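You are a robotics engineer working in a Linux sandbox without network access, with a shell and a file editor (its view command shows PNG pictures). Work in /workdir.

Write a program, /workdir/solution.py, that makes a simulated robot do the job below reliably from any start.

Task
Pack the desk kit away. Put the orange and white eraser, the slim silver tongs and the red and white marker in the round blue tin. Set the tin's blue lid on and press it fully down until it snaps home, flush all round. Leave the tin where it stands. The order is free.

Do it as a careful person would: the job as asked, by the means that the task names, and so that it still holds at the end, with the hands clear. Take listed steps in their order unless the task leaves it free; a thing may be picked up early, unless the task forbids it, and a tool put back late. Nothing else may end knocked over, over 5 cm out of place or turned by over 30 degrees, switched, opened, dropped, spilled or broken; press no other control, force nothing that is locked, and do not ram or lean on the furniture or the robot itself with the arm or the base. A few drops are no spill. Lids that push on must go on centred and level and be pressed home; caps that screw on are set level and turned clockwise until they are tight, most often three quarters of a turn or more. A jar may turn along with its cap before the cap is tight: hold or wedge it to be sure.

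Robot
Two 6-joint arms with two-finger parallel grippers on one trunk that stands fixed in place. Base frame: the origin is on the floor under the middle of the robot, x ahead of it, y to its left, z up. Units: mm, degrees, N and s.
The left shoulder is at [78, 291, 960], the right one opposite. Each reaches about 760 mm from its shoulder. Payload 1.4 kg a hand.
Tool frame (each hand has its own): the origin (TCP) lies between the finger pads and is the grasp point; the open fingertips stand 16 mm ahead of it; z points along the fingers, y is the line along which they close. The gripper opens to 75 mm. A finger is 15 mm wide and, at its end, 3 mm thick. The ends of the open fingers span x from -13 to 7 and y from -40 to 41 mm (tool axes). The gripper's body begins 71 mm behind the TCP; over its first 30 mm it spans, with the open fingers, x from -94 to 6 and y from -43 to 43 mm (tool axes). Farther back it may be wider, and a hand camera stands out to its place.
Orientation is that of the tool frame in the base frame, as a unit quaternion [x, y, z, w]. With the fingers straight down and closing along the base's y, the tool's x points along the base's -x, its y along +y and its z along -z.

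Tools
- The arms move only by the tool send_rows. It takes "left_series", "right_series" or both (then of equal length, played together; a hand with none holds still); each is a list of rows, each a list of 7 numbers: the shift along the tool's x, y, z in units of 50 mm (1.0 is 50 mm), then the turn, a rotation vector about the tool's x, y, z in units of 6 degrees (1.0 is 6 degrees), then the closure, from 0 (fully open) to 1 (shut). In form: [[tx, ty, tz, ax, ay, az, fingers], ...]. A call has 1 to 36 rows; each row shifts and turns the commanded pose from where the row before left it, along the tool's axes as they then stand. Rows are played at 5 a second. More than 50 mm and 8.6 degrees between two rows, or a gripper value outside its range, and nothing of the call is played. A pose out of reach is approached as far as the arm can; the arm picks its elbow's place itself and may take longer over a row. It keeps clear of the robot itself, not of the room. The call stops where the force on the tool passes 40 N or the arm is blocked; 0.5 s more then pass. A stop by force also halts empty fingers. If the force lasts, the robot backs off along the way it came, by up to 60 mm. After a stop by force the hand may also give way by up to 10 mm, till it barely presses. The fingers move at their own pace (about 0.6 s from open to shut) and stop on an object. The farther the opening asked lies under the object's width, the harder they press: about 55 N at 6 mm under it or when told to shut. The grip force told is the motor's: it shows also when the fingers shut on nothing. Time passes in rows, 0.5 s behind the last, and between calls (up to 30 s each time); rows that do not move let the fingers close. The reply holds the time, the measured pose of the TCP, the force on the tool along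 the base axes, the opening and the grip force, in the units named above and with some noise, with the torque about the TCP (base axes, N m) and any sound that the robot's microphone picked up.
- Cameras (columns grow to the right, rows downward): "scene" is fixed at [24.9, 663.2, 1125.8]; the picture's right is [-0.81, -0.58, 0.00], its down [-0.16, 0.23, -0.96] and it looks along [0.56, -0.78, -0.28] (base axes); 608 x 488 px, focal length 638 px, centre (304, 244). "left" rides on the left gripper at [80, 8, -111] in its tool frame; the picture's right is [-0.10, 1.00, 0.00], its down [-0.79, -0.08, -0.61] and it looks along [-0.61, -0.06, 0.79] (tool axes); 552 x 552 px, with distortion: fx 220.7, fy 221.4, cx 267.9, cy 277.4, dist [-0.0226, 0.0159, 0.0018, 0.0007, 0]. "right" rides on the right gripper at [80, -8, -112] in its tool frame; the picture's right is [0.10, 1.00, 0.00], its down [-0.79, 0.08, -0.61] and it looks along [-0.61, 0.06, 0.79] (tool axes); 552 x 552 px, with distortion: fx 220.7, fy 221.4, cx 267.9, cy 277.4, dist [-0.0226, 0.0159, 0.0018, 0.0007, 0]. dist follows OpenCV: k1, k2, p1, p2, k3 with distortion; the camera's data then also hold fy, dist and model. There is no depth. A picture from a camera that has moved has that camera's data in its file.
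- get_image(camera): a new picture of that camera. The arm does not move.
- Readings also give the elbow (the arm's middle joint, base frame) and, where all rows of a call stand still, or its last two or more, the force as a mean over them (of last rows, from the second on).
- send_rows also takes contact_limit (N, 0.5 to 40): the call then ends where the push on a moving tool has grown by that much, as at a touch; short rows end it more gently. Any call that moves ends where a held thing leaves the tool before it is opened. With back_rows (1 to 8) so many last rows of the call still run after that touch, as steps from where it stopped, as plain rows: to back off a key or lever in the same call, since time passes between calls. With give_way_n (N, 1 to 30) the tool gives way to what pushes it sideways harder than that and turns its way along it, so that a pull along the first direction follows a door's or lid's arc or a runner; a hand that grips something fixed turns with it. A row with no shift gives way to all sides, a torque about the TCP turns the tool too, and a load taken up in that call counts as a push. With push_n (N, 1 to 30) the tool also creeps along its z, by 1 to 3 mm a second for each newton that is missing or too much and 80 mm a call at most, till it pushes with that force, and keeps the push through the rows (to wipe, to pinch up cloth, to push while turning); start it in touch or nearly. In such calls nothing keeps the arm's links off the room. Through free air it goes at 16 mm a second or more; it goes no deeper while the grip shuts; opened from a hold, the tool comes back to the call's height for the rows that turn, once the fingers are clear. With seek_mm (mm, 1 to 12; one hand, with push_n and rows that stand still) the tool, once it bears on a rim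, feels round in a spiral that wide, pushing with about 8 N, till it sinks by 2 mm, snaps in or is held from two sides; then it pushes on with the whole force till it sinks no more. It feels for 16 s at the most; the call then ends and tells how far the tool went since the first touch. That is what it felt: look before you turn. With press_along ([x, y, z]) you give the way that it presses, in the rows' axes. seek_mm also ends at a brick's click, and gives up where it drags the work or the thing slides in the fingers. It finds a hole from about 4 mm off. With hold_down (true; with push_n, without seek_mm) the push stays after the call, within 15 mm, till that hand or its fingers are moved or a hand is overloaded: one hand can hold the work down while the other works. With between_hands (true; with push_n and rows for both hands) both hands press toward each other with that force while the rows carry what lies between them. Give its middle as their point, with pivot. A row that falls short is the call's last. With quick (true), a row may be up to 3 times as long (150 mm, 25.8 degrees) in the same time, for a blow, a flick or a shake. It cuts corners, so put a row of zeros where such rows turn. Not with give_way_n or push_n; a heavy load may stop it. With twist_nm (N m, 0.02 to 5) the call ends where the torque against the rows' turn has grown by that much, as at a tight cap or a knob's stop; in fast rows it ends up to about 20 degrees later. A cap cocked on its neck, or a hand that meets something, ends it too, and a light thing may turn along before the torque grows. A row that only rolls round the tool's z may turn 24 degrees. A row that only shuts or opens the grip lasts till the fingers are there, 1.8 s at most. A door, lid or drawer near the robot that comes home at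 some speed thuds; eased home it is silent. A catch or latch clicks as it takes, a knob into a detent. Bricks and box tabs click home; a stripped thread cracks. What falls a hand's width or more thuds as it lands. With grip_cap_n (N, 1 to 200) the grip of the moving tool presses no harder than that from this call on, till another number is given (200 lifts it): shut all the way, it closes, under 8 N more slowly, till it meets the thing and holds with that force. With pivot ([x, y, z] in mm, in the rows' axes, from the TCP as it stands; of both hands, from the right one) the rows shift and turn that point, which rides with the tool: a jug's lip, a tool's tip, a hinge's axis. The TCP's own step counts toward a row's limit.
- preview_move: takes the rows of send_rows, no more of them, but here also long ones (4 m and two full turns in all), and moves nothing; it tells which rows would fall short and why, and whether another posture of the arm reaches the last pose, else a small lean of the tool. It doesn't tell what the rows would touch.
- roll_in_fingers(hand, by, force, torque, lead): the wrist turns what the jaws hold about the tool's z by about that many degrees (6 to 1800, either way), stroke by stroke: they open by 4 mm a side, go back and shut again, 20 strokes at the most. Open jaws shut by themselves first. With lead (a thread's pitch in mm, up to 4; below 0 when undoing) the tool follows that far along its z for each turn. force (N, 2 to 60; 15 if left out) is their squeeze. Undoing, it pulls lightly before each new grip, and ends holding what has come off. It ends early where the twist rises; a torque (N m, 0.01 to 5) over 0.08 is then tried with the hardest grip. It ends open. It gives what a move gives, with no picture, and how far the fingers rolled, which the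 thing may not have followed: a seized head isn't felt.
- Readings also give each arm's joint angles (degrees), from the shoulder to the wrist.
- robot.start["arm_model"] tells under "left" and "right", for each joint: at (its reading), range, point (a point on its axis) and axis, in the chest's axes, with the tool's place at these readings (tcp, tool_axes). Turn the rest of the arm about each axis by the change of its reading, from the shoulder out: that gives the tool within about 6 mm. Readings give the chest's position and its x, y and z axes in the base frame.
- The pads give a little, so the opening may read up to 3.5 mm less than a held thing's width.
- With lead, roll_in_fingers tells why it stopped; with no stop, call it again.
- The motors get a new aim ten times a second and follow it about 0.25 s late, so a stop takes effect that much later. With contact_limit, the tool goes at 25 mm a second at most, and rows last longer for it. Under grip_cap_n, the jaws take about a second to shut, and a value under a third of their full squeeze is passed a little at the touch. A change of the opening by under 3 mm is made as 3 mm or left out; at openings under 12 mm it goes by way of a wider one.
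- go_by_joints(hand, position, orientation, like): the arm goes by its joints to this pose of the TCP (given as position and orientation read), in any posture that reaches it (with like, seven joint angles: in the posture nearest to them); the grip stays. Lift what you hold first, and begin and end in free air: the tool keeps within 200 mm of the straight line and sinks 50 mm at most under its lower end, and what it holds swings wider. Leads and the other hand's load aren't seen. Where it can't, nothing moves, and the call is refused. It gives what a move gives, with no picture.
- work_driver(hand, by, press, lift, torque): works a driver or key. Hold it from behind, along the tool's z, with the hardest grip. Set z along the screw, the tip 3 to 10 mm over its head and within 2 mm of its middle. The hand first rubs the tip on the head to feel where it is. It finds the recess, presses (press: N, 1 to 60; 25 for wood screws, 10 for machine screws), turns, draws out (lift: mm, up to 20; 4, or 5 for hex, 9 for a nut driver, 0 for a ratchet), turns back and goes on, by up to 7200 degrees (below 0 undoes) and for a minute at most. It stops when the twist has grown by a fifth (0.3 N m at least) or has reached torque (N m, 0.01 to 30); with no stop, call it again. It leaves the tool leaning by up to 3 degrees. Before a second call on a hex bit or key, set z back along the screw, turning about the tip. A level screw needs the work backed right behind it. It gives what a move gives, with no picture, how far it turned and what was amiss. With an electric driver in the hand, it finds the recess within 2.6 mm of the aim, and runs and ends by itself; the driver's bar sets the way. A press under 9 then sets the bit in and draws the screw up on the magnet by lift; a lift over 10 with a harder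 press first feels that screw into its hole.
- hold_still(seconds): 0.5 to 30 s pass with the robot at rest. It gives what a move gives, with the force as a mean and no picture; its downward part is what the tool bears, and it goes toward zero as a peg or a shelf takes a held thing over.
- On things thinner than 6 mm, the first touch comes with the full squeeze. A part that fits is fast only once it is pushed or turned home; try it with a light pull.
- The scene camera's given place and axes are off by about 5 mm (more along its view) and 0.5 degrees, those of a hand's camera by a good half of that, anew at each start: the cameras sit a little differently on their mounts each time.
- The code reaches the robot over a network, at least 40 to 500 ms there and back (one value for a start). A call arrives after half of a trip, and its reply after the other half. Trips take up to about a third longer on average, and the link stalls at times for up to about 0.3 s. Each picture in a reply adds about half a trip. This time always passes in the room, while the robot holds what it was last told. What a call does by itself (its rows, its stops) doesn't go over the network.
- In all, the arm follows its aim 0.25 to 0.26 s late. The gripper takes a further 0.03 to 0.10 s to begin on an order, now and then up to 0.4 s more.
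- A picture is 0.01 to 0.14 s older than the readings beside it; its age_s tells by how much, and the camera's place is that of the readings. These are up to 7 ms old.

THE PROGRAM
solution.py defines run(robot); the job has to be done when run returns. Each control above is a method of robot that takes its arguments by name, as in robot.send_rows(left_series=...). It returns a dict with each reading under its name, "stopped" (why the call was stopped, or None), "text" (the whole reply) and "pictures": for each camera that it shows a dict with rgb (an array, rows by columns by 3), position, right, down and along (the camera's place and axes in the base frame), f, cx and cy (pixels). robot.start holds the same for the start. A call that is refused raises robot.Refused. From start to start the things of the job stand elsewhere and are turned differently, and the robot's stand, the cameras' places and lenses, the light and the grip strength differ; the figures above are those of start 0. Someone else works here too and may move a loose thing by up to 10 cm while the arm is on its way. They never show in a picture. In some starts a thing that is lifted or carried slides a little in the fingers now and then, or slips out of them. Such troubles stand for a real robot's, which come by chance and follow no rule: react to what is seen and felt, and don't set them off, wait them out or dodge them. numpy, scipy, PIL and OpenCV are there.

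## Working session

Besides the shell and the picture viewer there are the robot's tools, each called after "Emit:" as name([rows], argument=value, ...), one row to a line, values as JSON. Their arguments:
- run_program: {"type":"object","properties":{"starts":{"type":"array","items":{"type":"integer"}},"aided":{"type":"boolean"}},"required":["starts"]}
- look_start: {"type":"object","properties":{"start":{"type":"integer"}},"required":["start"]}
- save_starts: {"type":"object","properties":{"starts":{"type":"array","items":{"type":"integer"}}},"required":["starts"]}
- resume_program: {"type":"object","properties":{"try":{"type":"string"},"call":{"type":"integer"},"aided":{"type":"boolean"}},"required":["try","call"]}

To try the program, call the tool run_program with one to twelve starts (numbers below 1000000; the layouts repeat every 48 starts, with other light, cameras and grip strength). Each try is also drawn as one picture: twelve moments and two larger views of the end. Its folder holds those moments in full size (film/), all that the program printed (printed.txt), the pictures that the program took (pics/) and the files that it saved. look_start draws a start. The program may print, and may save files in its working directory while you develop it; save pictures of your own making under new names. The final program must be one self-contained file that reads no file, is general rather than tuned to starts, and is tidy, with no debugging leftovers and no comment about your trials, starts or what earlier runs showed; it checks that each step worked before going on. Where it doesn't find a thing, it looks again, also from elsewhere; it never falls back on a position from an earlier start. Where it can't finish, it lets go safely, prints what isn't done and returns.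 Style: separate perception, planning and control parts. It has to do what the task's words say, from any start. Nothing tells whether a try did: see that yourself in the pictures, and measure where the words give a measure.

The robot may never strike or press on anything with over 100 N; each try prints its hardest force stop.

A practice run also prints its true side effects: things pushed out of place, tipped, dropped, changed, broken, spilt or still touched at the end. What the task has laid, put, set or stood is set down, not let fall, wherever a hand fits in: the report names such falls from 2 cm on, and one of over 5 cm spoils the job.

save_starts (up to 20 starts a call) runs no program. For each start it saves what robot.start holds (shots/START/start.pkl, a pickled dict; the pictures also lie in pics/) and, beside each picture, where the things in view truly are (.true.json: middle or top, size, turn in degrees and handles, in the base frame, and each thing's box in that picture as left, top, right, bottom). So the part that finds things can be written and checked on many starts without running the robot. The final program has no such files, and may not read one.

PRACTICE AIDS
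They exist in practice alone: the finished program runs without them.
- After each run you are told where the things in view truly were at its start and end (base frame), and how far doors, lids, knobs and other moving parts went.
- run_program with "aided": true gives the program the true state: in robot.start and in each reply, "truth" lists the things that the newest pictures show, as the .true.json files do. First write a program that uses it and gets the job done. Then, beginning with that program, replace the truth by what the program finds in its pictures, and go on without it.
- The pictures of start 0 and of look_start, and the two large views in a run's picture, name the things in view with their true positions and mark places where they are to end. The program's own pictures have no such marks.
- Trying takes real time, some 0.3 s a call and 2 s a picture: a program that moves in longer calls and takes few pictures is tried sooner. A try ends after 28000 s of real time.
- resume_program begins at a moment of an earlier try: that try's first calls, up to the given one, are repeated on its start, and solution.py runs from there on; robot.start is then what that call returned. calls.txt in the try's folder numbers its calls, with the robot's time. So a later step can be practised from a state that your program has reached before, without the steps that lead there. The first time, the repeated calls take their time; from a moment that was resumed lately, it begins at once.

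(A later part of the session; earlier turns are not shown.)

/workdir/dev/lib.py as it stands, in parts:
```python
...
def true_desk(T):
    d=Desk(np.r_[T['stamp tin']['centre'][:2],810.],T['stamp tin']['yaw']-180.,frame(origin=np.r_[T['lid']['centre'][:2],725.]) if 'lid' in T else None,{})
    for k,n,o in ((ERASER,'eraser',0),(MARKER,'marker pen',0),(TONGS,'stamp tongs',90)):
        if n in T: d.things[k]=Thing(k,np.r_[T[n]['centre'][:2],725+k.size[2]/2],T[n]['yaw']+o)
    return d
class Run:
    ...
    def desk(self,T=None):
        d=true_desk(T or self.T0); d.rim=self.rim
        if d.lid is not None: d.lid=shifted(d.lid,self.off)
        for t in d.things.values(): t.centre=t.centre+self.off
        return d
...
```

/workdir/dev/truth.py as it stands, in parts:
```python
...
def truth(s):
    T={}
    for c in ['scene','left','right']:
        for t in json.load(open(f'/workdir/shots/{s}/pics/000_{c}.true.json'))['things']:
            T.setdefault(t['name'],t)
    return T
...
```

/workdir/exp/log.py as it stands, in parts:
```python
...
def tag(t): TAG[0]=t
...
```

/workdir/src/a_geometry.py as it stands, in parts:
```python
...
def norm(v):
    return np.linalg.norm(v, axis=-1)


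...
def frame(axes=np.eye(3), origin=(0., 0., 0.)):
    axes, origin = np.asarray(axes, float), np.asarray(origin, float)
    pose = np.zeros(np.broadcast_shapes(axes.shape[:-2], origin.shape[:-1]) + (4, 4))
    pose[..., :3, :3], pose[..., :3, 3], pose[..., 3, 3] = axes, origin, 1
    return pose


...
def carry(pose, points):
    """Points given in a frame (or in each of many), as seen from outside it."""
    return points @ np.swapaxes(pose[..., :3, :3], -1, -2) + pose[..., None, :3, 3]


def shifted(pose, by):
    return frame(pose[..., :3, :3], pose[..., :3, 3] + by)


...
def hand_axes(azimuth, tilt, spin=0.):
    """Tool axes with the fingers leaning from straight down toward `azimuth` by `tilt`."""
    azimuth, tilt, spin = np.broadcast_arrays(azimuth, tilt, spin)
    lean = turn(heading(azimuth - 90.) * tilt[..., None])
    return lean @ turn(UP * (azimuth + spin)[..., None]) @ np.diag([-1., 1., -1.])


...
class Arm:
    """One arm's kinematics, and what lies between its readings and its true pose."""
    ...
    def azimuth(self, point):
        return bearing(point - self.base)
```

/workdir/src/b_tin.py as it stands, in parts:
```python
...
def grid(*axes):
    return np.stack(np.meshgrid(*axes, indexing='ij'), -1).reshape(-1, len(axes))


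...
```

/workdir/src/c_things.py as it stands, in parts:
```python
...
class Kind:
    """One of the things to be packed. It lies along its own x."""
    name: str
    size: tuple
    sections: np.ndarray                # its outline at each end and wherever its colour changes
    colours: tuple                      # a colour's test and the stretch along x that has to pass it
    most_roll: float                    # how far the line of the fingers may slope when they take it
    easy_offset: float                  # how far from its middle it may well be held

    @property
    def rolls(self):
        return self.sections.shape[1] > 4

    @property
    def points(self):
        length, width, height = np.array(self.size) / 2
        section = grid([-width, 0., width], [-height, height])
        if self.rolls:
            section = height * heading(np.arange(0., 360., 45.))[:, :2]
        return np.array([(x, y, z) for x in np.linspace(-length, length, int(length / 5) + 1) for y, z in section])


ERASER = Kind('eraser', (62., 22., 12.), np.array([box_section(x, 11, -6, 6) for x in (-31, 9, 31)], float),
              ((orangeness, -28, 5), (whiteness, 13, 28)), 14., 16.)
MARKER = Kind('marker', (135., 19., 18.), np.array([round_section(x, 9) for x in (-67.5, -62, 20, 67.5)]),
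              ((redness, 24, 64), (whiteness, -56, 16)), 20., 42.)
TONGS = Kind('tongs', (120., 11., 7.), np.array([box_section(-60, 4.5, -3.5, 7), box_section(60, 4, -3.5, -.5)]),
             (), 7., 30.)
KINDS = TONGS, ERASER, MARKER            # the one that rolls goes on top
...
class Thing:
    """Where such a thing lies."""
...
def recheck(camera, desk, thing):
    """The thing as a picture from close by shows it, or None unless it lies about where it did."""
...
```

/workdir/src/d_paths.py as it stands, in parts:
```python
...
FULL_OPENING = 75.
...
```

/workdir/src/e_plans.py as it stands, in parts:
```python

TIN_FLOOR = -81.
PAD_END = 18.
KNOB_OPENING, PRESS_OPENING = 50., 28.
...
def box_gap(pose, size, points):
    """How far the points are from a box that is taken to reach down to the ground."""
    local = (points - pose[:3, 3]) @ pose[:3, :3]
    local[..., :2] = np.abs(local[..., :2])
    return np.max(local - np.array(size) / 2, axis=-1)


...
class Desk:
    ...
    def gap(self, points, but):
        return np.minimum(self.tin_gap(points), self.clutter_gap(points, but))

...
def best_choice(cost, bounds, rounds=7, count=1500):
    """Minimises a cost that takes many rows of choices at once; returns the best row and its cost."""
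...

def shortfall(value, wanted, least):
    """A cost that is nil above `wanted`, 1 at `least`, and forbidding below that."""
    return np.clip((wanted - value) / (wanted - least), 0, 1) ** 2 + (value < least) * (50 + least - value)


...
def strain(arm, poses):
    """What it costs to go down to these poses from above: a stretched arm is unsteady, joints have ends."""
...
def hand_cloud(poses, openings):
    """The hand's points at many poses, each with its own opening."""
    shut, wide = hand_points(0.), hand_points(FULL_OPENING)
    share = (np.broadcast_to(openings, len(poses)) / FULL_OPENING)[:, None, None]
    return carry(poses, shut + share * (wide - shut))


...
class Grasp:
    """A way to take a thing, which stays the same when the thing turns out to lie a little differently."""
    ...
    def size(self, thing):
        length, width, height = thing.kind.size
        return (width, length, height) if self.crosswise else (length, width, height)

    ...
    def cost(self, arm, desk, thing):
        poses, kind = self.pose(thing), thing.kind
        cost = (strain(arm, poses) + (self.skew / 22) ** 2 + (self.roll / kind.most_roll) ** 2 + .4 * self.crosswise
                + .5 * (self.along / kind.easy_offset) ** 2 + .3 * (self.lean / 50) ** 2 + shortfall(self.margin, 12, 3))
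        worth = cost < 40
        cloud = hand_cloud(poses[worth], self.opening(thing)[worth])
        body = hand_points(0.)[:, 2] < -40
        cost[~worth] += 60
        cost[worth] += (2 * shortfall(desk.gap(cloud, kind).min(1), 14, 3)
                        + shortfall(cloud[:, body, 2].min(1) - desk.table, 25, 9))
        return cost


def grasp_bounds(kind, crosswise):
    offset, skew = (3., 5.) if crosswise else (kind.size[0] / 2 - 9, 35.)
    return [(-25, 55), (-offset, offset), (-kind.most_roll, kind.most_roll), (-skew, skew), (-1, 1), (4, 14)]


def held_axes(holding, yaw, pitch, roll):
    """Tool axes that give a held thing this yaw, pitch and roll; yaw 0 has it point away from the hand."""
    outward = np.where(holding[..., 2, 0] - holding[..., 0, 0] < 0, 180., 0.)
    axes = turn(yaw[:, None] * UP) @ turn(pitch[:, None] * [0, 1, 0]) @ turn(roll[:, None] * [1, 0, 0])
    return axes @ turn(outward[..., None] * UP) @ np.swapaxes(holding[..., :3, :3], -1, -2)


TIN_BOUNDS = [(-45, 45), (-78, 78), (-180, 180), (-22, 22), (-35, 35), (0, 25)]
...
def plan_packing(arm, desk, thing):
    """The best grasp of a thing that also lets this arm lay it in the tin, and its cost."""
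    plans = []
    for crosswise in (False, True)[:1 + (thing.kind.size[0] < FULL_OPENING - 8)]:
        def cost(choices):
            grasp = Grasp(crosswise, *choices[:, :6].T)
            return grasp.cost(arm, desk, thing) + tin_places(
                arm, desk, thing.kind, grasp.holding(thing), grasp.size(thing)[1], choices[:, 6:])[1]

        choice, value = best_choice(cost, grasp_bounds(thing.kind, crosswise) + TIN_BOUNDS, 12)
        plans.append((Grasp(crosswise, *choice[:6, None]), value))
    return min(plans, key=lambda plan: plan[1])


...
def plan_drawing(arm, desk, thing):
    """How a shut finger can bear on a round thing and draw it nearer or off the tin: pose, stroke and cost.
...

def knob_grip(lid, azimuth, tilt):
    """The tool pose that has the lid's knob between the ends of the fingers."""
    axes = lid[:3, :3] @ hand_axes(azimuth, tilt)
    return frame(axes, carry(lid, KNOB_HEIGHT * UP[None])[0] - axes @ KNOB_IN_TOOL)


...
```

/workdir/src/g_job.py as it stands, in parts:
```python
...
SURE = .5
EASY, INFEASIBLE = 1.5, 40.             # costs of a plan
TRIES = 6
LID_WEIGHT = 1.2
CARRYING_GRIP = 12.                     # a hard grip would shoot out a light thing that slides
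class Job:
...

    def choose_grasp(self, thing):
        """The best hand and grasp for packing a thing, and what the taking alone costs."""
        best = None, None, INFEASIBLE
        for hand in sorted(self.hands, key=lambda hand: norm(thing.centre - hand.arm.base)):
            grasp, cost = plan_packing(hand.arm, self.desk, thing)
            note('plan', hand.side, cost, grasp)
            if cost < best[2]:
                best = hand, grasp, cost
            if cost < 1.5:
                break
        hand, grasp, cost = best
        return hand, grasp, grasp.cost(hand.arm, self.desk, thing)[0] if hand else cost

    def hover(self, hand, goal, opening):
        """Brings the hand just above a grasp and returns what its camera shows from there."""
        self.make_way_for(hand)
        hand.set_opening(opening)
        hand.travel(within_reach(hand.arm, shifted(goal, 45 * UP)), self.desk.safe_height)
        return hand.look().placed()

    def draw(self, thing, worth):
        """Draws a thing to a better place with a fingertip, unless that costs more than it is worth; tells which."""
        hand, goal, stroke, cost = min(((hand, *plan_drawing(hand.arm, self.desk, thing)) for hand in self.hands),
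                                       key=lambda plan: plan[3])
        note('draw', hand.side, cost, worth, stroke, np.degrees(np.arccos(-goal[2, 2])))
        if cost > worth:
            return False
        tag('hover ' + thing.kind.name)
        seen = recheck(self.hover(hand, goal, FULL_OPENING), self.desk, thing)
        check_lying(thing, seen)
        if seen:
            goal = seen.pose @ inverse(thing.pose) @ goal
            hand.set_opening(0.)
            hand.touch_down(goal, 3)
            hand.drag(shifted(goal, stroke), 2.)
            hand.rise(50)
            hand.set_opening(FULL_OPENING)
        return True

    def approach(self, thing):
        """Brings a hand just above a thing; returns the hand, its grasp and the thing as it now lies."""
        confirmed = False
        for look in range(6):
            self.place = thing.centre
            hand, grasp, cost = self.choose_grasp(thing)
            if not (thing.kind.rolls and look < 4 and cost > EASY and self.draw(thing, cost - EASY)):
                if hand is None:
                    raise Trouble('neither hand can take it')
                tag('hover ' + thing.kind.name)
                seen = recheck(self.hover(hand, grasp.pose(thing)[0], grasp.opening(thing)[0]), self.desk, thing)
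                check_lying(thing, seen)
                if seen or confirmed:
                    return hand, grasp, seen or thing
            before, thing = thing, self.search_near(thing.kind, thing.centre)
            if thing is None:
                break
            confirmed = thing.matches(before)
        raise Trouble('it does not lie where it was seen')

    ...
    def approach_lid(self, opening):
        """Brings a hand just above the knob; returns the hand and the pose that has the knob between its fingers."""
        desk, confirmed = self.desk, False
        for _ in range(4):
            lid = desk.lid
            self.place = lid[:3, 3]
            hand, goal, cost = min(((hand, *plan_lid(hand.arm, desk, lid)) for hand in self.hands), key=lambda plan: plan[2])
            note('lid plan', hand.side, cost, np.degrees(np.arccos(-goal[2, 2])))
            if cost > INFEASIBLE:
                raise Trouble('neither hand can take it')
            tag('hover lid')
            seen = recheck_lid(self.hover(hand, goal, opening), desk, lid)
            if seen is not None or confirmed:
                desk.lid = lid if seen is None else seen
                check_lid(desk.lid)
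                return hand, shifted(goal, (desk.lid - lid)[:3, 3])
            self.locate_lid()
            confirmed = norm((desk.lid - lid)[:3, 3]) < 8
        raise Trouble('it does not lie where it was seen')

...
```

```bash
cd /workdir && python3 - <<'E'
p='src/c_things.py'; s=open(p).read()
s=s.replace("""    easy_offset: float                  # how far from its middle it may well be held
""","""    most_skew: float                    # how far the closing fingers can turn it without riding over it
    easy_offset: float                  # how far from its middle it may well be held
""")
s=s.replace("(whiteness, 13, 28)), 14., 16.)","(whiteness, 13, 28)), 14., 25., 16.)").replace("(whiteness, -56, 16)), 20., 42.)","(whiteness, -56, 16)), 20., 25., 42.)").replace("(), 7., 30.)","(), 7., 11., 30.)")
open(p,'w').write(s)
p='src/e_plans.py'; s=open(p).read()
old=s[s.index("        cost = (strain(arm, poses) + (self.skew / 22) ** 2"):s.index("        worth = cost < 40\n        cloud = hand_cloud(poses[worth], self.opening")]
new='''        cost = (strain(arm, poses) + (self.skew / kind.most_skew) ** 2 + (self.roll / kind.most_roll) ** 2
                + .5 * (self.along / kind.easy_offset) ** 2 + .3 * (self.lean / 50) ** 2 + .4 * self.crosswise
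                + shortfall(self.margin, 12, 3))
'''
s=s.replace(old,new)
old=s[s.index("def grasp_bounds"):s.index("def held_axes")]
new='''def grasp_bounds(kind):
    """Whether crosswise, and the bounds of the other choices, for each way in which the thing fits the fingers."""
    ways = [(False, kind.size[0] / 2 - 9, kind.most_skew), (True, 3., 5.)][:1 + (kind.size[0] < FULL_OPENING - 8)]
    return [(crosswise, [(-25, 55), (-offset, offset), (-kind.most_roll, kind.most_roll), (-skew, skew), (-1, 1), (4, 14)])
            for crosswise, offset, skew in ways]


def grasp_cost(arms, desk, thing):
    """Roughly what the best grasp of a thing costs."""
    return min(best_choice(lambda choices: Grasp(crosswise, *choices.T).cost(arm, desk, thing), bounds, 5, 200)[1]
               for arm in arms for crosswise, bounds in grasp_bounds(thing.kind))


'''
s=s.replace(old,new)
s=s.replace("    for crosswise in (False, True)[:1 + (thing.kind.size[0] < FULL_OPENING - 8)]:\n","    for crosswise, bounds in grasp_bounds(thing.kind):\n")
s=s.replace("best_choice(cost, grasp_bounds(thing.kind, crosswise) + TIN_BOUNDS, 12)","best_choice(cost, bounds + TIN_BOUNDS, 12)")
s=s.replace('''def knob_grip(''','''def pushes(thing):
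    """Ways to push a flat thing aside: where the fingertip starts, its stroke, and the thing as it will then lie."""
    length, width, _ = thing.kind.size
    for end, side, travel in grid([-1., 0., 1.], [-1., 1.], [.2 * length, .4 * length]):
        start = carry(thing.pose, np.array([[end * (length / 2 - 12), -side * (width / 2 + 13), 0]]))[0]
        way = side * thing.pose[:3, 1]
        turned = end * side * np.degrees(np.arctan(travel / (.75 * length)))
        shift = travel * (.45 if end else .9)
        yield start, (travel + 9) * way, Thing(thing.kind, thing.centre + shift * way, thing.yaw + turned)


def plan_pushing(arm, desk, thing, start, stroke):
    """The best pose for a shut fingertip on the table from which to make this stroke, and its cost."""
    def poses(choices):
        axes = hand_axes(arm.azimuth(start) + choices[:, 1], choices[:, 0])
        return frame(axes, np.r_[start[:2], desk.table] - axes @ [6., 0., PAD_END])

    def cost(choices):
        first = poses(choices)
        cloud = hand_cloud(first, 0.)
        swept = np.hstack([cloud + share * stroke for share in (0, .5, 1)])
        return (.5 * np.maximum(strain(arm, first), strain(arm, shifted(first, stroke))) + norm(choices / [70, 80]) ** 2
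                + shortfall(desk.gap(swept, thing.kind).min(1), 12, 3)
                + shortfall(box_gap(thing.pose, thing.kind.size, cloud).min(1), 8, 2))

    choice, value = best_choice(cost, [(5, 62), (-70, 70)], 3, 50)
    return poses(choice[None])[0], value


def plan_shifting(arms, desk, thing):
    """How a fingertip best makes a thing easier to take: the arm, its pose, its stroke, and the cost of that and the grasp."""
    if thing.kind.rolls:
        plans = [(arm, *plan_drawing(arm, desk, thing), EASY) for arm in arms]
    else:
        plans = []
        for start, stroke, then in pushes(thing):
            arm, pose, cost = min(((arm, *plan_pushing(arm, desk, thing, start, stroke)) for arm in arms), key=last)
            if cost < INFEASIBLE and desk.gap(carry(then.pose, then.kind.points), then.kind).min() > 0:
                plans.append((arm, pose, stroke, cost, .3 + grasp_cost(arms, desk, then)))
    return min(((*plan, cost + rest) for *plan, cost, rest in plans if cost < INFEASIBLE), key=last,
               default=(None, None, None, np.inf))


def knob_grip(''')
s=s.replace("TIN_FLOOR = -81.\n","EASY, INFEASIBLE = 1.5, 40.             # costs of a plan\nTIN_FLOOR = -81.\n")
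s=s.replace("worth = cost < 40","worth = cost < INFEASIBLE")
s=s.replace("    return min(plans, key=lambda plan: plan[1])","    return min(plans, key=last)")
s=s.replace("def shortfall(",'''def last(plan):
    """A plan's cost, which is its last part."""
    return plan[-1]


def shortfall(''')
s=s.replace("key=last","key=cost_of").replace("def last(plan):","def cost_of(plan):")
open(p,'w').write(s)
p='src/g_job.py'; s=open(p).read()
s=s.replace("EASY, INFEASIBLE = 1.5, 40.             # costs of a plan\n","")
s=s.replace("TRIES = 6","TRIES = 9")
old=s[s.index("    def choose_grasp"):s.index("    def hover")]
new='''    def choose_grasp(self, thing):
        """The best hand and grasp for packing a thing, and what the taking alone costs; no hand if neither can."""
        plans = []
        for hand in sorted(self.hands, key=lambda hand: norm(thing.centre - hand.arm.base)):
            plans.append((hand, *plan_packing(hand.arm, self.desk, thing)))
            note('plan', hand.side, plans[-1][2], plans[-1][1])
            if cost_of(plans[-1]) < EASY:
                break
        hand, grasp, cost = min(plans, key=cost_of)
        return (hand, grasp, grasp.cost(hand.arm, self.desk, thing)[0]) if cost < INFEASIBLE else (None, None, cost)

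'''
s=s.replace(old,new)
old=s[s.index("    def draw(self"):s.index("        tag('hover ' + thing.kind.name)\n        seen = recheck(self.hover(hand, goal, FULL_OPENING)")]
new='''    def shift(self, thing, cost_as_it_lies):
        """Shifts a thing with a fingertip if that makes it easier to take; tells whether it has set about it."""
        arm, goal, stroke, cost = plan_shifting([hand.arm for hand in self.hands], self.desk, thing)
        note('shift', cost, cost_as_it_lies, stroke, arm and np.degrees(np.arccos(-goal[2, 2])))
        if cost > cost_as_it_lies:
            return False
        hand = next(hand for hand in self.hands if hand.arm is arm)
'''
s=s.replace(old,new)
s=s.replace("if not (thing.kind.rolls and look < 4 and cost > EASY and self.draw(thing, cost - EASY)):","if not (look < 4 and cost > EASY and self.shift(thing, cost)):")
s=s.replace("for hand in self.hands), key=lambda plan: plan[2])","for hand in self.hands), key=cost_of)")
open(p,'w').write(s)
E
cd dev && cat > t95.py <<'E'
from lib import *
from multiprocessing import Pool
def note(*a): pass
def f(s):
    d=true_desk(truth(s)); arms=[Arm(start(s),side) for side in ('left','right')]; th=d.things.pop(TONGS); res=[]
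    for a in arms:
        g,c=plan_packing(a,d,th); res.append((c,g.cost(a,d,th)[0],g.skew[0]))
        if c<1.5: break
    c,gc,sk=min(res)
    if c<40: c=gc
    if c<EASY: return ''
    t0=time.time(); arm,pose,stroke,cost=plan_shifting(arms,d,th)
    return f'{s} cost {c:.1f} skew {sk:.0f} -> shift {cost:.1f} stroke {stroke} tilt {np.degrees(np.arccos(-pose[2,2])):.0f} ({time.time()-t0:.1f}s)\n'
if __name__=='__main__':
    with Pool(2) as p: print(''.join(p.map(f,range(48))))
E
time python3 t95.py
```

```text
9 cost 2.9 skew -5 -> shift 1.1 stroke [-15.7  54.8   0. ] tilt 37 (2.9s)

real	1m21.520s
user	2m23.360s
sys	0m16.617s
```

```bash
cd /workdir && ls && wc -l src/*.py && cat build.sh
```

```text
__pycache__
build.sh
dev
exp
pics
runs
shots
solution.py
src
src_bak_0920
src_bak_1300
start0
  269 src/a_geometry.py
  224 src/b_tin.py
  357 src/c_things.py
   89 src/d_paths.py
  391 src/e_plans.py
  196 src/f_hand.py
  453 src/g_job.py
 1979 total
#!/bin/bash
# build.sh [exp files...] -> solution.py
cd /workdir; cat src/*.py "$@" > solution.py; python3 -m py_compile solution.py && wc -l solution.py
```

```bash
cd /workdir && cat src/a_geometry.py src/b_tin.py
```

```text
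"""Packs the eraser, the tongs and the marker into the blue tin and presses its lid home.

Units are mm, degrees, N and s. Poses are 4 x 4 matrices in the base frame.
The file has five parts: geometry, perception, planning, control and the job itself.
"""
import copy
from contextlib import suppress
from dataclasses import dataclass, replace
from functools import lru_cache

import cv2
import numpy as np
from scipy.ndimage import map_coordinates
from scipy.optimize import least_squares, minimize
from scipy.spatial.transform import Rotation

# ======================================================================================
# Geometry: frames, cameras and the arm
# ======================================================================================

UP = np.array([0., 0., 1.])
TIN_RADIUS, TIN_HEIGHT = 98., 85.
RIM_RADIUS = 97.8                       # of the bright line along the tin's top edge
LID_RADIUS = 101.
CAMERA_IN_TOOL = np.array([80., 0., -111.])


def norm(v):
    return np.linalg.norm(v, axis=-1)


def unit(v):
    return np.asarray(v, float) / norm(v)[..., None]


def dot(a, b):
    return np.sum(a * b, axis=-1)


def heading(degrees):
    """The level unit vector at this angle from the base's x."""
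    a = np.radians(degrees)
    return np.stack([np.cos(a), np.sin(a), np.zeros_like(a)], -1)


def bearing(v):
    return np.degrees(np.arctan2(v[..., 1], v[..., 0]))


def turn(rotation_vector):
    return Rotation.from_rotvec(np.radians(rotation_vector)).as_matrix()


def frame(axes=np.eye(3), origin=(0., 0., 0.)):
    axes, origin = np.asarray(axes, float), np.asarray(origin, float)
    pose = np.zeros(np.broadcast_shapes(axes.shape[:-2], origin.shape[:-1]) + (4, 4))
    pose[..., :3, :3], pose[..., :3, 3], pose[..., 3, 3] = axes, origin, 1
    return pose


def inverse(pose):
    axes = np.swapaxes(pose[..., :3, :3], -1, -2)
    return frame(axes, -(axes @ pose[..., :3, 3:])[..., 0])


def carry(pose, points):
    """Points given in a frame (or in each of many), as seen from outside it."""
    return points @ np.swapaxes(pose[..., :3, :3], -1, -2) + pose[..., None, :3, 3]


def shifted(pose, by):
    return frame(pose[..., :3, :3], pose[..., :3, 3] + by)


def difference(a, b):
    """The shift and the turn that lead from pose a to pose b, in a's axes."""
    step = inverse(a) @ b
    return step[:3, 3], np.degrees(Rotation.from_matrix(step[:3, :3]).as_rotvec())


def line(a, b, step=8.):
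    """Poses along the straight way from a to b, without a."""
    shift, rotation = difference(a, b)
    count = int(max(norm(shift) / step, norm(rotation) / 4)) + 1
    t = np.arange(1, count + 1)[:, None] / count
    return a @ frame(turn(t * rotation), t * shift)


def hand_axes(azimuth, tilt, spin=0.):
    """Tool axes with the fingers leaning from straight down toward `azimuth` by `tilt`."""
    azimuth, tilt, spin = np.broadcast_arrays(azimuth, tilt, spin)
    lean = turn(heading(azimuth - 90.) * tilt[..., None])
    return lean @ turn(UP * (azimuth + spin)[..., None]) @ np.diag([-1., 1., -1.])


def circle(centre, radius, count):
    return centre + radius * heading(np.arange(count) * 360. / count)


class Camera:
    """A picture together with the lens and the pose that it was taken from."""

    def __init__(self, picture):
        self.rgb = np.asarray(picture['rgb'])
        axes = np.array([picture['right'], picture['down'], picture['along']]).T
        self.pose = frame(Rotation.from_matrix(axes).as_matrix(), picture['position'])
        self.focal = np.array([picture['f'], picture.get('fy', picture['f'])], float)
        self.middle = np.array([picture['cx'], picture['cy']], float) - .5
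        self.dist = np.array(picture.get('dist', np.zeros(5)), float)
        self.levels = None

    @property
    def place(self):
        return self.pose[:3, 3]

    def at(self, pose):
        other = copy.copy(self)
        other.pose = pose
        return other

    def nudged(self, change):
        """The same picture from a pose shifted by change[:3] and turned by change[3:]."""
        return self.at(frame(turn(change[3:]) @ self.pose[:3, :3], self.place + change[:3]))

    def project(self, points):
        local = (points - self.place) @ self.pose[:3, :3]
        depth = np.maximum(local[..., 2], 1e-3)
        x, y = local[..., 0] / depth, local[..., 1] / depth
        r2 = x * x + y * y
        k1, k2, p1, p2, k3 = self.dist
        k = 1 + r2 * (k1 + r2 * (k2 + r2 * k3))
        bent = np.stack([x * k + 2 * p1 * x * y + p2 * (r2 + 2 * x * x),
                         y * k + 2 * p2 * x * y + p1 * (r2 + 2 * y * y)], -1)
        return np.where(r2[..., None] < 4, bent * self.focal + self.middle, -1e3)

    def rays(self, pixels):
        flat = ((np.asarray(pixels, float) - self.middle) / self.focal).reshape(-1, 1, 2)
        flat = cv2.undistortPoints(flat, np.eye(3), self.dist).reshape(-1, 2)
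        return unit(np.c_[flat, np.ones(len(flat))] @ self.pose[:3, :3].T)

    def on_level(self, pixels, height):
        rays = self.rays(pixels)
        return self.place + rays * ((height - self.place[2]) / rays[:, 2])[:, None]

    def inside(self, pixels, border=1):
        size = np.array(self.rgb.shape[1::-1])
        return np.all((pixels >= border) & (pixels <= size - 1 - border), axis=-1)

    def pick(self, image, points, outside=0.):
        """The image's values at the pixels nearest to where these points show."""
        pixels = self.project(points)
        seen = self.inside(pixels, 0)
        at = np.rint(pixels * seen[..., None]).astype(int)
        return np.where(seen, image[at[..., 1], at[..., 0]], outside)

    def sample(self, pixels):
        """The log colour levels at these pixels; NaN where the picture shows nothing of the room."""
        at = np.moveaxis(pixels, -1, 0)[::-1]
        return np.stack([map_coordinates(level, at, order=1, cval=np.nan) for level in self.levels], -1)


class Arm:
    """One arm's kinematics, and what lies between its readings and its true pose."""

    OFFSET, UPPER, FORE, WRIST, HAND, SIDE = 20., 264., 252.2, 74., 166.3, 44.
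    STRAIGHT = 13.8                     # the elbow's reading with the arm stretched
    PLAY = np.array([.08, .05, 0., 0., 0., 0.])     # how far each link trails its motor
    STIFFNESS = np.array([80., 80., 80., 10., 10., 10.])    # N m per radian
    # The usual size of each error and its spread: the six joint zeros, shift and lean of the
    # shoulder, shift and turn of the camera on its mount, and its lens's distortion.
    USUAL = np.r_[0, 0, -.4, .6, 0, 0, 0, 0, 0, .45, -.2, -1.2, 0, -.3, 0, .2, 0, -.004]
    SPREAD = np.r_[.5, .3, .5, 2.5, 2.5, 3, 14, 9, 4, .25, .2, .7, .5, .5, .2, .2, .2, .0025]

    def __init__(self, start, side):
        model = start['arm_model'][side]
        self.sign = 1. if side == 'left' else -1.
        self.limits = np.array(model['range'], float)[[0, 1, 3, 4, 5, 6]]
        self.base = np.array(start['chest position']) + [60., 300. * self.sign, 0.]
        self.errors = self.USUAL
        self.mount_shift = np.zeros(3)
        self.berth = 0.                 # how much wider of the robot's body it has turned out to need

    def links(self, q):
        """Shoulder, elbow, both wrist joints and the tool's pose at these joint angles."""
        q = np.asarray(q, float)
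        out, left = heading(-self.sign * q[..., 0]), heading(90 - self.sign * q[..., 0])

        def lean(degrees):
            a = np.radians(degrees)[..., None]
            return np.sin(a) * out + np.cos(a) * UP

        pitch = q[..., 1] + q[..., 2] + q[..., 3]
        shoulder = self.base + self.OFFSET * out
        elbow = shoulder + self.UPPER * lean(q[..., 1])
        wrist = elbow + self.FORE * lean(q[..., 1] + q[..., 2] - self.STRAIGHT)
        knuckle = wrist + self.WRIST * lean(pitch)
        swing = np.radians(self.sign * (q[..., 4] - 90))[..., None]
        roll = np.radians(-self.sign * q[..., 5])[..., None]
        z = np.cos(swing) * lean(pitch) + np.sin(swing) * left
        x = np.cos(roll) * lean(pitch + 90) + np.sin(roll) * np.cross(z, lean(pitch + 90))
        tool = frame(np.stack([x, np.cross(z, x), z], -1), knuckle + self.HAND * z + self.SIDE * x)
        return shoulder, elbow, wrist, knuckle, tool

    def tool(self, q):
        return self.links(q)[-1]

    def joints(self, pose):
        """Joint angles for a tool pose; the arm is stretched where that is out of reach."""
        x, y, z, tcp = np.moveaxis(pose[..., :3, :], -1, 0)
        knuckle = tcp - self.HAND * z - self.SIDE * x - self.base
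        azimuth = bearing(knuckle)
        out, left = heading(azimuth), heading(azimuth + 90)
        dip = np.arctan2(-z[..., 2], dot(z, out))
        far = dot(knuckle, out) - self.OFFSET - self.WRIST * np.cos(dip)
        high = knuckle[..., 2] + self.WRIST * np.sin(dip)
        a, b = self.UPPER, self.FORE
        bend = np.arccos(np.clip((far ** 2 + high ** 2 - a * a - b * b) / (2 * a * b), -1, 1))
        q2 = np.degrees(np.arctan2(far, high) - np.arctan2(b * np.sin(bend), a + b * np.cos(bend)))
        q3 = np.degrees(bend) + self.STRAIGHT
        normal = -np.sin(dip)[..., None] * out - np.cos(dip)[..., None] * UP
        swing = np.degrees(np.arcsin(np.clip(dot(z, left), -1, 1)))
        roll = np.degrees(np.arctan2(dot(normal, y), dot(normal, x)))
        return np.stack([-self.sign * azimuth, q2, q3, np.degrees(dip) + 90 - q2 - q3,
                         90 + self.sign * swing, self.sign * roll], -1)

    def _slip(self, q, play, errors):
        """How far each link truly stands from its motor's reading."""
        shoulder, elbow, wrist, _, tool = self.links(q)
        hand = carry(tool, np.array([[-40., 0., -90.]]))[..., 0, :]
        out = heading(-self.sign * q[..., 0])
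        slip = errors[:6] - self.PLAY * play + np.zeros_like(q)
        slip[..., 1] += .00031 * dot(out, 1.2 * elbow + wrist + .8 * hand - 3 * shoulder)     # sag
        slip[..., 3] += .0038 * dot(out, hand - wrist)
        return slip

    def _stand(self, errors):
        lean = turn([self.sign * errors[9], errors[10], 0.])
        return frame(lean, self.base + errors[6:9] - lean @ self.base)

    def true_tool(self, q, play=0., errors=None):
        """Where the tool truly is when the motors read q; `play` is each joint's last direction."""
        errors = self.errors if errors is None else errors
        return self._stand(errors) @ self.tool(q + self._slip(q, play, errors))

    def true_camera(self, camera, q, play, mount, errors=None):
        errors = self.errors if errors is None else errors
        seat = frame(turn(errors[14:17]) @ mount[:3, :3], mount[:3, 3] + self.mount_shift + errors[11:14])
        camera = camera.at(self.true_tool(q, play, errors) @ seat)
        camera.dist = camera.dist + [errors[17], 0, 0, 0, 0]
        return camera

    def readings_for(self, pose, play=0.):
        """What the motors have to read for the tool to be truly at this pose."""
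        q = self.joints(inverse(self._stand(self.errors)) @ pose)
        return q - self._slip(q, play, self.errors)

    def reaches(self, pose, bend=16.):
        """Whether the pose can be taken with the elbow still bent by so much."""
        q = self.readings_for(pose)
        within = np.all((q > self.limits[:, 0] + 4) & (q < self.limits[:, 1] - 4), axis=-1)
        return within & (q[..., 2] > self.STRAIGHT + bend)

    def yielding(self, q):
        """How far each joint gives under one newton that pulls the tool down."""
        sinking = self.tool(q)[2, 3] - self.tool(q + .01 * np.eye(6))[:, 2, 3]
        return np.degrees(sinking / np.radians(.01) / 1000 / self.STIFFNESS)

    def azimuth(self, point):
        return bearing(point - self.base)


# ======================================================================================
# Perception
# ======================================================================================

def develop(picture):
    """A Camera with the colour cast taken out. A hand's camera has the grey gripper to go by."""
    camera = Camera(picture)
    rgb = camera.rgb.astype(np.float32)
    sample = rgb[380:, 215:325] if 'dist' in picture else rgb
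    sample = cv2.blur(sample, (5, 5))[::3, ::3].reshape(-1, 3)
    usable = (sample.max(1) < 245) & (sample.min(1) > 12)
    if usable.sum() > 50:
        tints = sample[usable] / sample[usable].mean(1, keepdims=True)
        coolness = tints[:, 2] - tints[:, 0]
        low, high = np.percentile(coolness, (55, 85))
        rgb = rgb / tints[(coolness >= low) & (coolness <= high)].mean(0)
    camera.rgb = rgb
    camera.levels = np.log(cv2.GaussianBlur(rgb, (0, 0), .8) + 12).transpose(2, 0, 1).copy()
    return camera


def blank_hand(camera, mount, opening):
    """Blanks what a hand's picture shows of the hand itself, and its corners, where the lens is not true."""
    points = hand_points(opening)
    fingers = points[:, 2] > -70
    wrist = grid([-94., 6.], [-45., 45.], [-71., -125.])
    rows, columns = np.indices(camera.rgb.shape[:2])
    blank = (np.hypot(columns - camera.middle[0], rows - camera.middle[1]) > 1.4 * camera.focal[0]).astype(np.uint8)
    for part in (points[fingers & (points[:, 1] > 0)], points[fingers & (points[:, 1] < 0)], wrist):
        pixels = camera.at(mount).project(part)
        cv2.fillConvexPoly(blank, cv2.convexHull(pixels[pixels[:, 0] > -1e3].astype(np.int32)), 1)
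    camera.levels[:, cv2.dilate(blank, np.ones((7, 7), np.uint8)) > 0] = np.nan


def blueness(rgb):
    """0 to 1: how clearly each pixel has the blue of the tin and its lid."""
    smooth = cv2.GaussianBlur(rgb, (0, 0), .7)
    red, blue = smooth[..., 0], smooth[..., 2]
    return np.clip(((blue - red) / (blue + red + 20) - .15) / .12, 0, 1)


def log_grey(rgb):
    return np.log(cv2.GaussianBlur(rgb.mean(2), (0, 0), .6) + 10)


def thin_lines(rgb):
    """0 to 1: nearness to a thin bright line."""
    grey = log_grey(rgb)
    ridge = grey - cv2.morphologyEx(grey, cv2.MORPH_OPEN, np.ones((5, 5), np.uint8))
    return cv2.GaussianBlur(cv2.dilate(np.clip(ridge / .2, 0, 1), np.ones((3, 3), np.uint8)), (0, 0), 1.5)


def colour_edges(rgb):
    levels = np.log(cv2.GaussianBlur(rgb, (0, 0), .6) + 10)
    return np.sqrt((cv2.Sobel(levels, -1, 1, 0) ** 2 + cv2.Sobel(levels, -1, 0, 1) ** 2).mean(2))


def grid(*axes):
    return np.stack(np.meshgrid(*axes, indexing='ij'), -1).reshape(-1, len(axes))


def span(half, step):
    return step * np.arange(-round(half / step), round(half / step) + 1)


def search_tin(camera):
    """Roughly the middle of the open tin's rim, from one picture; None if nothing is blue."""
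    blue, lines = blueness(camera.rgb), thin_lines(camera.rgb)

    def score(rims):
        toward = bearing(camera.place - rims)[:, None]
        wide = np.degrees(np.arccos(np.clip(TIN_RADIUS / norm((camera.place - rims)[:, :2]), 0, 1)))[:, None]
        front = heading(toward + wide * np.linspace(-.85, .85, 13))
        sides = heading(toward + wide * np.array([-1., 1.]))
        around = heading(toward + np.arange(0., 360., 15.))

        def mean(image, ways, radius, depths):
            return np.mean([camera.pick(image, rims[:, None] + radius * ways - d * UP).mean(1) for d in depths], 0)

        wall = mean(blue, front, TIN_RADIUS, (7, 20, 40, 65, 78)) + .5 * mean(blue, sides, 92, (15, 40, 70))
        beside = mean(blue, sides, 106, (15, 40, 70)) + mean(blue, front, 103, (92,))
        mouth = mean(blue, around, 82, (0,)) + mean(blue, front, 95, (-4,))
        return (wall - .5 * beside - .6 * mouth + .4 * mean(lines, around, RIM_RADIUS, (0,))) / 1.9

    rims = grid(np.arange(200., 900., 14), np.arange(-600., 600., 14), np.arange(700., 925., 14))
    rims = rims[camera.pick(blue, rims - 45 * UP) + camera.pick(blue, rims - 70 * UP) > 0]
    if not len(rims):
        return None
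    best = rims[np.argsort(-score(rims))[:6]]
    for step in (5., 2.):
        rims = (best[:, None] + grid(*[span(3 * step, step)] * 3)).reshape(-1, 3)
        best = rims[np.argsort(-score(rims))[:2]]
    return best[0]


def ring_misfit(camera, pixels, centre, radius):
    """How many pixels these picture points lie off a level circle."""
    out = camera.on_level(pixels, centre[2]) - centre
    out = unit(out)
    nearest = camera.project(centre + radius * out)
    along = unit(camera.project(centre + radius * out + np.cross(UP, out)) - nearest + 1e-9)
    gap = pixels - nearest
    return gap[:, 0] * along[:, 1] - gap[:, 1] * along[:, 0]


def crossing_profiles(camera, image, ring, half):
    """The image's profiles across a closed curve: the pixels, the values and which are in view."""
    curve = camera.project(ring)
    along = unit(np.roll(curve, -1, 0) - np.roll(curve, 1, 0) + 1e-9)
    pixels = curve[:, None] + along[:, None, ::-1] * [1, -1] * span(half, .5)[:, None]
    values = map_coordinates(image, [pixels[..., 1], pixels[..., 0]], order=1, mode='nearest')
    return pixels, values, camera.inside(pixels, 3)


def strongest_peaks(pixels, response, least, keep):
    """The places of each profile's highest peaks, to a fraction of a pixel."""
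    before, here, after = response[:, :-2], response[:, 1:-1], response[:, 2:]
    height = np.where((here > before) & (here >= after) & (here > least), here, 0)
    rows = np.repeat(np.arange(len(height)), keep)
    columns = np.argsort(-height, axis=1)[:, :keep].ravel()
    found = height[rows, columns] > 0
    at = rows[found], columns[found]
    part = .5 * (before[at] - after[at]) / (before[at] - 2 * here[at] + after[at])
    return pixels[:, 1:-1][at] + part[:, None] * (pixels[:, 2:][at] - pixels[:, 1:-1][at])


def aim_at_rim(camera, rim, doubt):
    """The turn (up to `doubt` degrees) and advance of the camera that bring the tin where it shows."""
    blue, lines = blueness(camera.rgb), thin_lines(camera.rgb)
    wall = np.vstack([circle(rim - depth * UP, TIN_RADIUS, 40) for depth in (8, 25, 50, 75)])
    wall = wall[dot((wall - rim)[:, :2], (camera.place - wall)[:, :2]) > 0]
    points = np.vstack([circle(rim, RIM_RADIUS, 90), circle(rim, 90., 40), wall]) - camera.place
    view = unit(rim - camera.place)
    side = unit(np.cross(view, [.01, 0., 1.]))
    turns = grid(span(doubt, .5), span(doubt, .5)) @ np.array([side, np.cross(view, side)])
    best = -np.inf, None
    for advance in span(2.5 * doubt, 7.):
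        seen = (points - advance * view) @ turn(turns) + camera.place
        colour = camera.pick(blue, seen[:, 90:])
        scores = (camera.pick(lines, seen[:, :90]).mean(1) - .7 * colour[:, :40].mean(1)
                  + .7 * colour[:, 40:].sum(1) / max(len(wall), 40))
        if scores.max() > best[0]:
            best = scores.max(), np.r_[advance * view, turns[scores.argmax()]]
    return best[1]


def trace_rim(camera, rim, doubt):
    """The pixels of the rim's bright line and the camera that fits them, or None if too few show."""
    grey, change = log_grey(camera.rgb), aim_at_rim(camera, rim, doubt)
    for half, slack in ((10, 2.), (7, 1.), (4, .5)):
        pixels, values, seen = crossing_profiles(camera.nudged(change), grey, circle(rim, RIM_RADIUS, 240), half + 2.5)
        ridge = np.minimum(values[:, 5:-5] - values[:, :-10], values[:, 5:-5] - values[:, 10:]) * seen[:, 5:-5]
        found = strongest_peaks(pixels[:, 5:-5], ridge, .05, 2)
        if len(found) < 60:
            return None
        change = least_squares(
            lambda c: np.r_[ring_misfit(camera.nudged(c), found, rim, RIM_RADIUS), c * [.03, .03, .03, .1, .1, 1]],
            change, loss='cauchy', f_scale=slack).x
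    fitted = camera.nudged(change)
    found = found[np.abs(ring_misfit(fitted, found, rim, RIM_RADIUS)) < .8]
    sectors = np.unique(bearing(fitted.on_level(found, rim[2]) - rim) // 15) if len(found) else []
    return (found, fitted) if len(found) >= 110 and len(sectors) >= 16 else None


def rim_in(camera, rim, degrees):
    """Where, within so many degrees, a camera whose pose is known shows the rim now; None if too little of it shows."""
    traced = trace_rim(camera, rim, degrees)
    if traced:
        shift = least_squares(lambda s: ring_misfit(camera, traced[0], rim + [*s, 0], RIM_RADIUS), np.zeros(2)).x
        return rim + [*shift, 0]
    return None


def mount_shift(views):
    """How far a hand's camera sits from its given place, by where the open fingers show."""
    edges = np.sqrt(np.median([colour_edges(view.camera.rgb) for view in views], 0))
    strokes = [((5, 42.2, 12), (5, 45.3, -7), 12), ((5, 47.4, -13), (5, 60.8, -45), 18),
               ((5, 62.7, -53), (5, 62.7, -58), 4), ((-10, 37.6, 12), (-40, 39.8, -18), 12),
               ((5, 40.7, 18), (5, 40.7, 18), 3)]
    outline = np.vstack([np.linspace(*stroke) for stroke in strokes])
    outline = np.vstack([outline, outline * [1, -1, 1]])
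    camera = views[0].camera.at(views[0].mount)
    shifts = grid(span(12, 1.), span(7, 1.), span(12, 1.))
    rough, fine = (cv2.GaussianBlur(edges, (0, 0), blur) for blur in (1.2, .6))
    first = shifts[camera.pick(rough, outline - shifts[:, None]).mean(1).argmax()]
    return minimize(lambda shift: -map_coordinates(fine, camera.project(outline - shift).T[::-1], order=1).mean(),
                    first, method='Nelder-Mead',
                    options=dict(initial_simplex=first + .7 * np.eye(4, 3), xatol=.02, fatol=1e-5)).x


@dataclass
class View:
    """A hand's picture with the state of the arm that took it."""
    camera: Camera
    arm: Arm
    q: np.ndarray
    play: np.ndarray
    mount: np.ndarray

    def placed(self, errors=None):
        return self.arm.true_camera(self.camera, self.q, self.play, self.mount, errors)


def calibrate(arm, sightings, rim, doubt):
    """Fits the arm's errors, and the rim's place within `doubt`, to pairs of a view and its rim pixels.

    Returns that place and each pair's misfit.
    """
    def unpack(scaled):
        return rim + doubt * scaled[:3], RIM_RADIUS + .45 * scaled[3], arm.USUAL + arm.SPREAD * scaled[4:]

    def misfits(scaled):
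        centre, radius, errors = unpack(scaled)
        return [ring_misfit(view.placed(errors), pixels[::3], centre, radius) for view, pixels in sightings]

    def residuals(scaled):
        return np.concatenate([scaled] + [m / np.sqrt(len(m)) / .12 for m in misfits(scaled)])

    first = np.r_[np.zeros(4), (arm.errors - arm.USUAL) / arm.SPREAD]
    scaled = least_squares(residuals, first, method='lm', xtol=1e-4, ftol=1e-4).x
    centre, _, arm.errors = unpack(scaled)
    return centre, np.array([np.sqrt(np.mean(m ** 2)) for m in misfits(scaled)])
```

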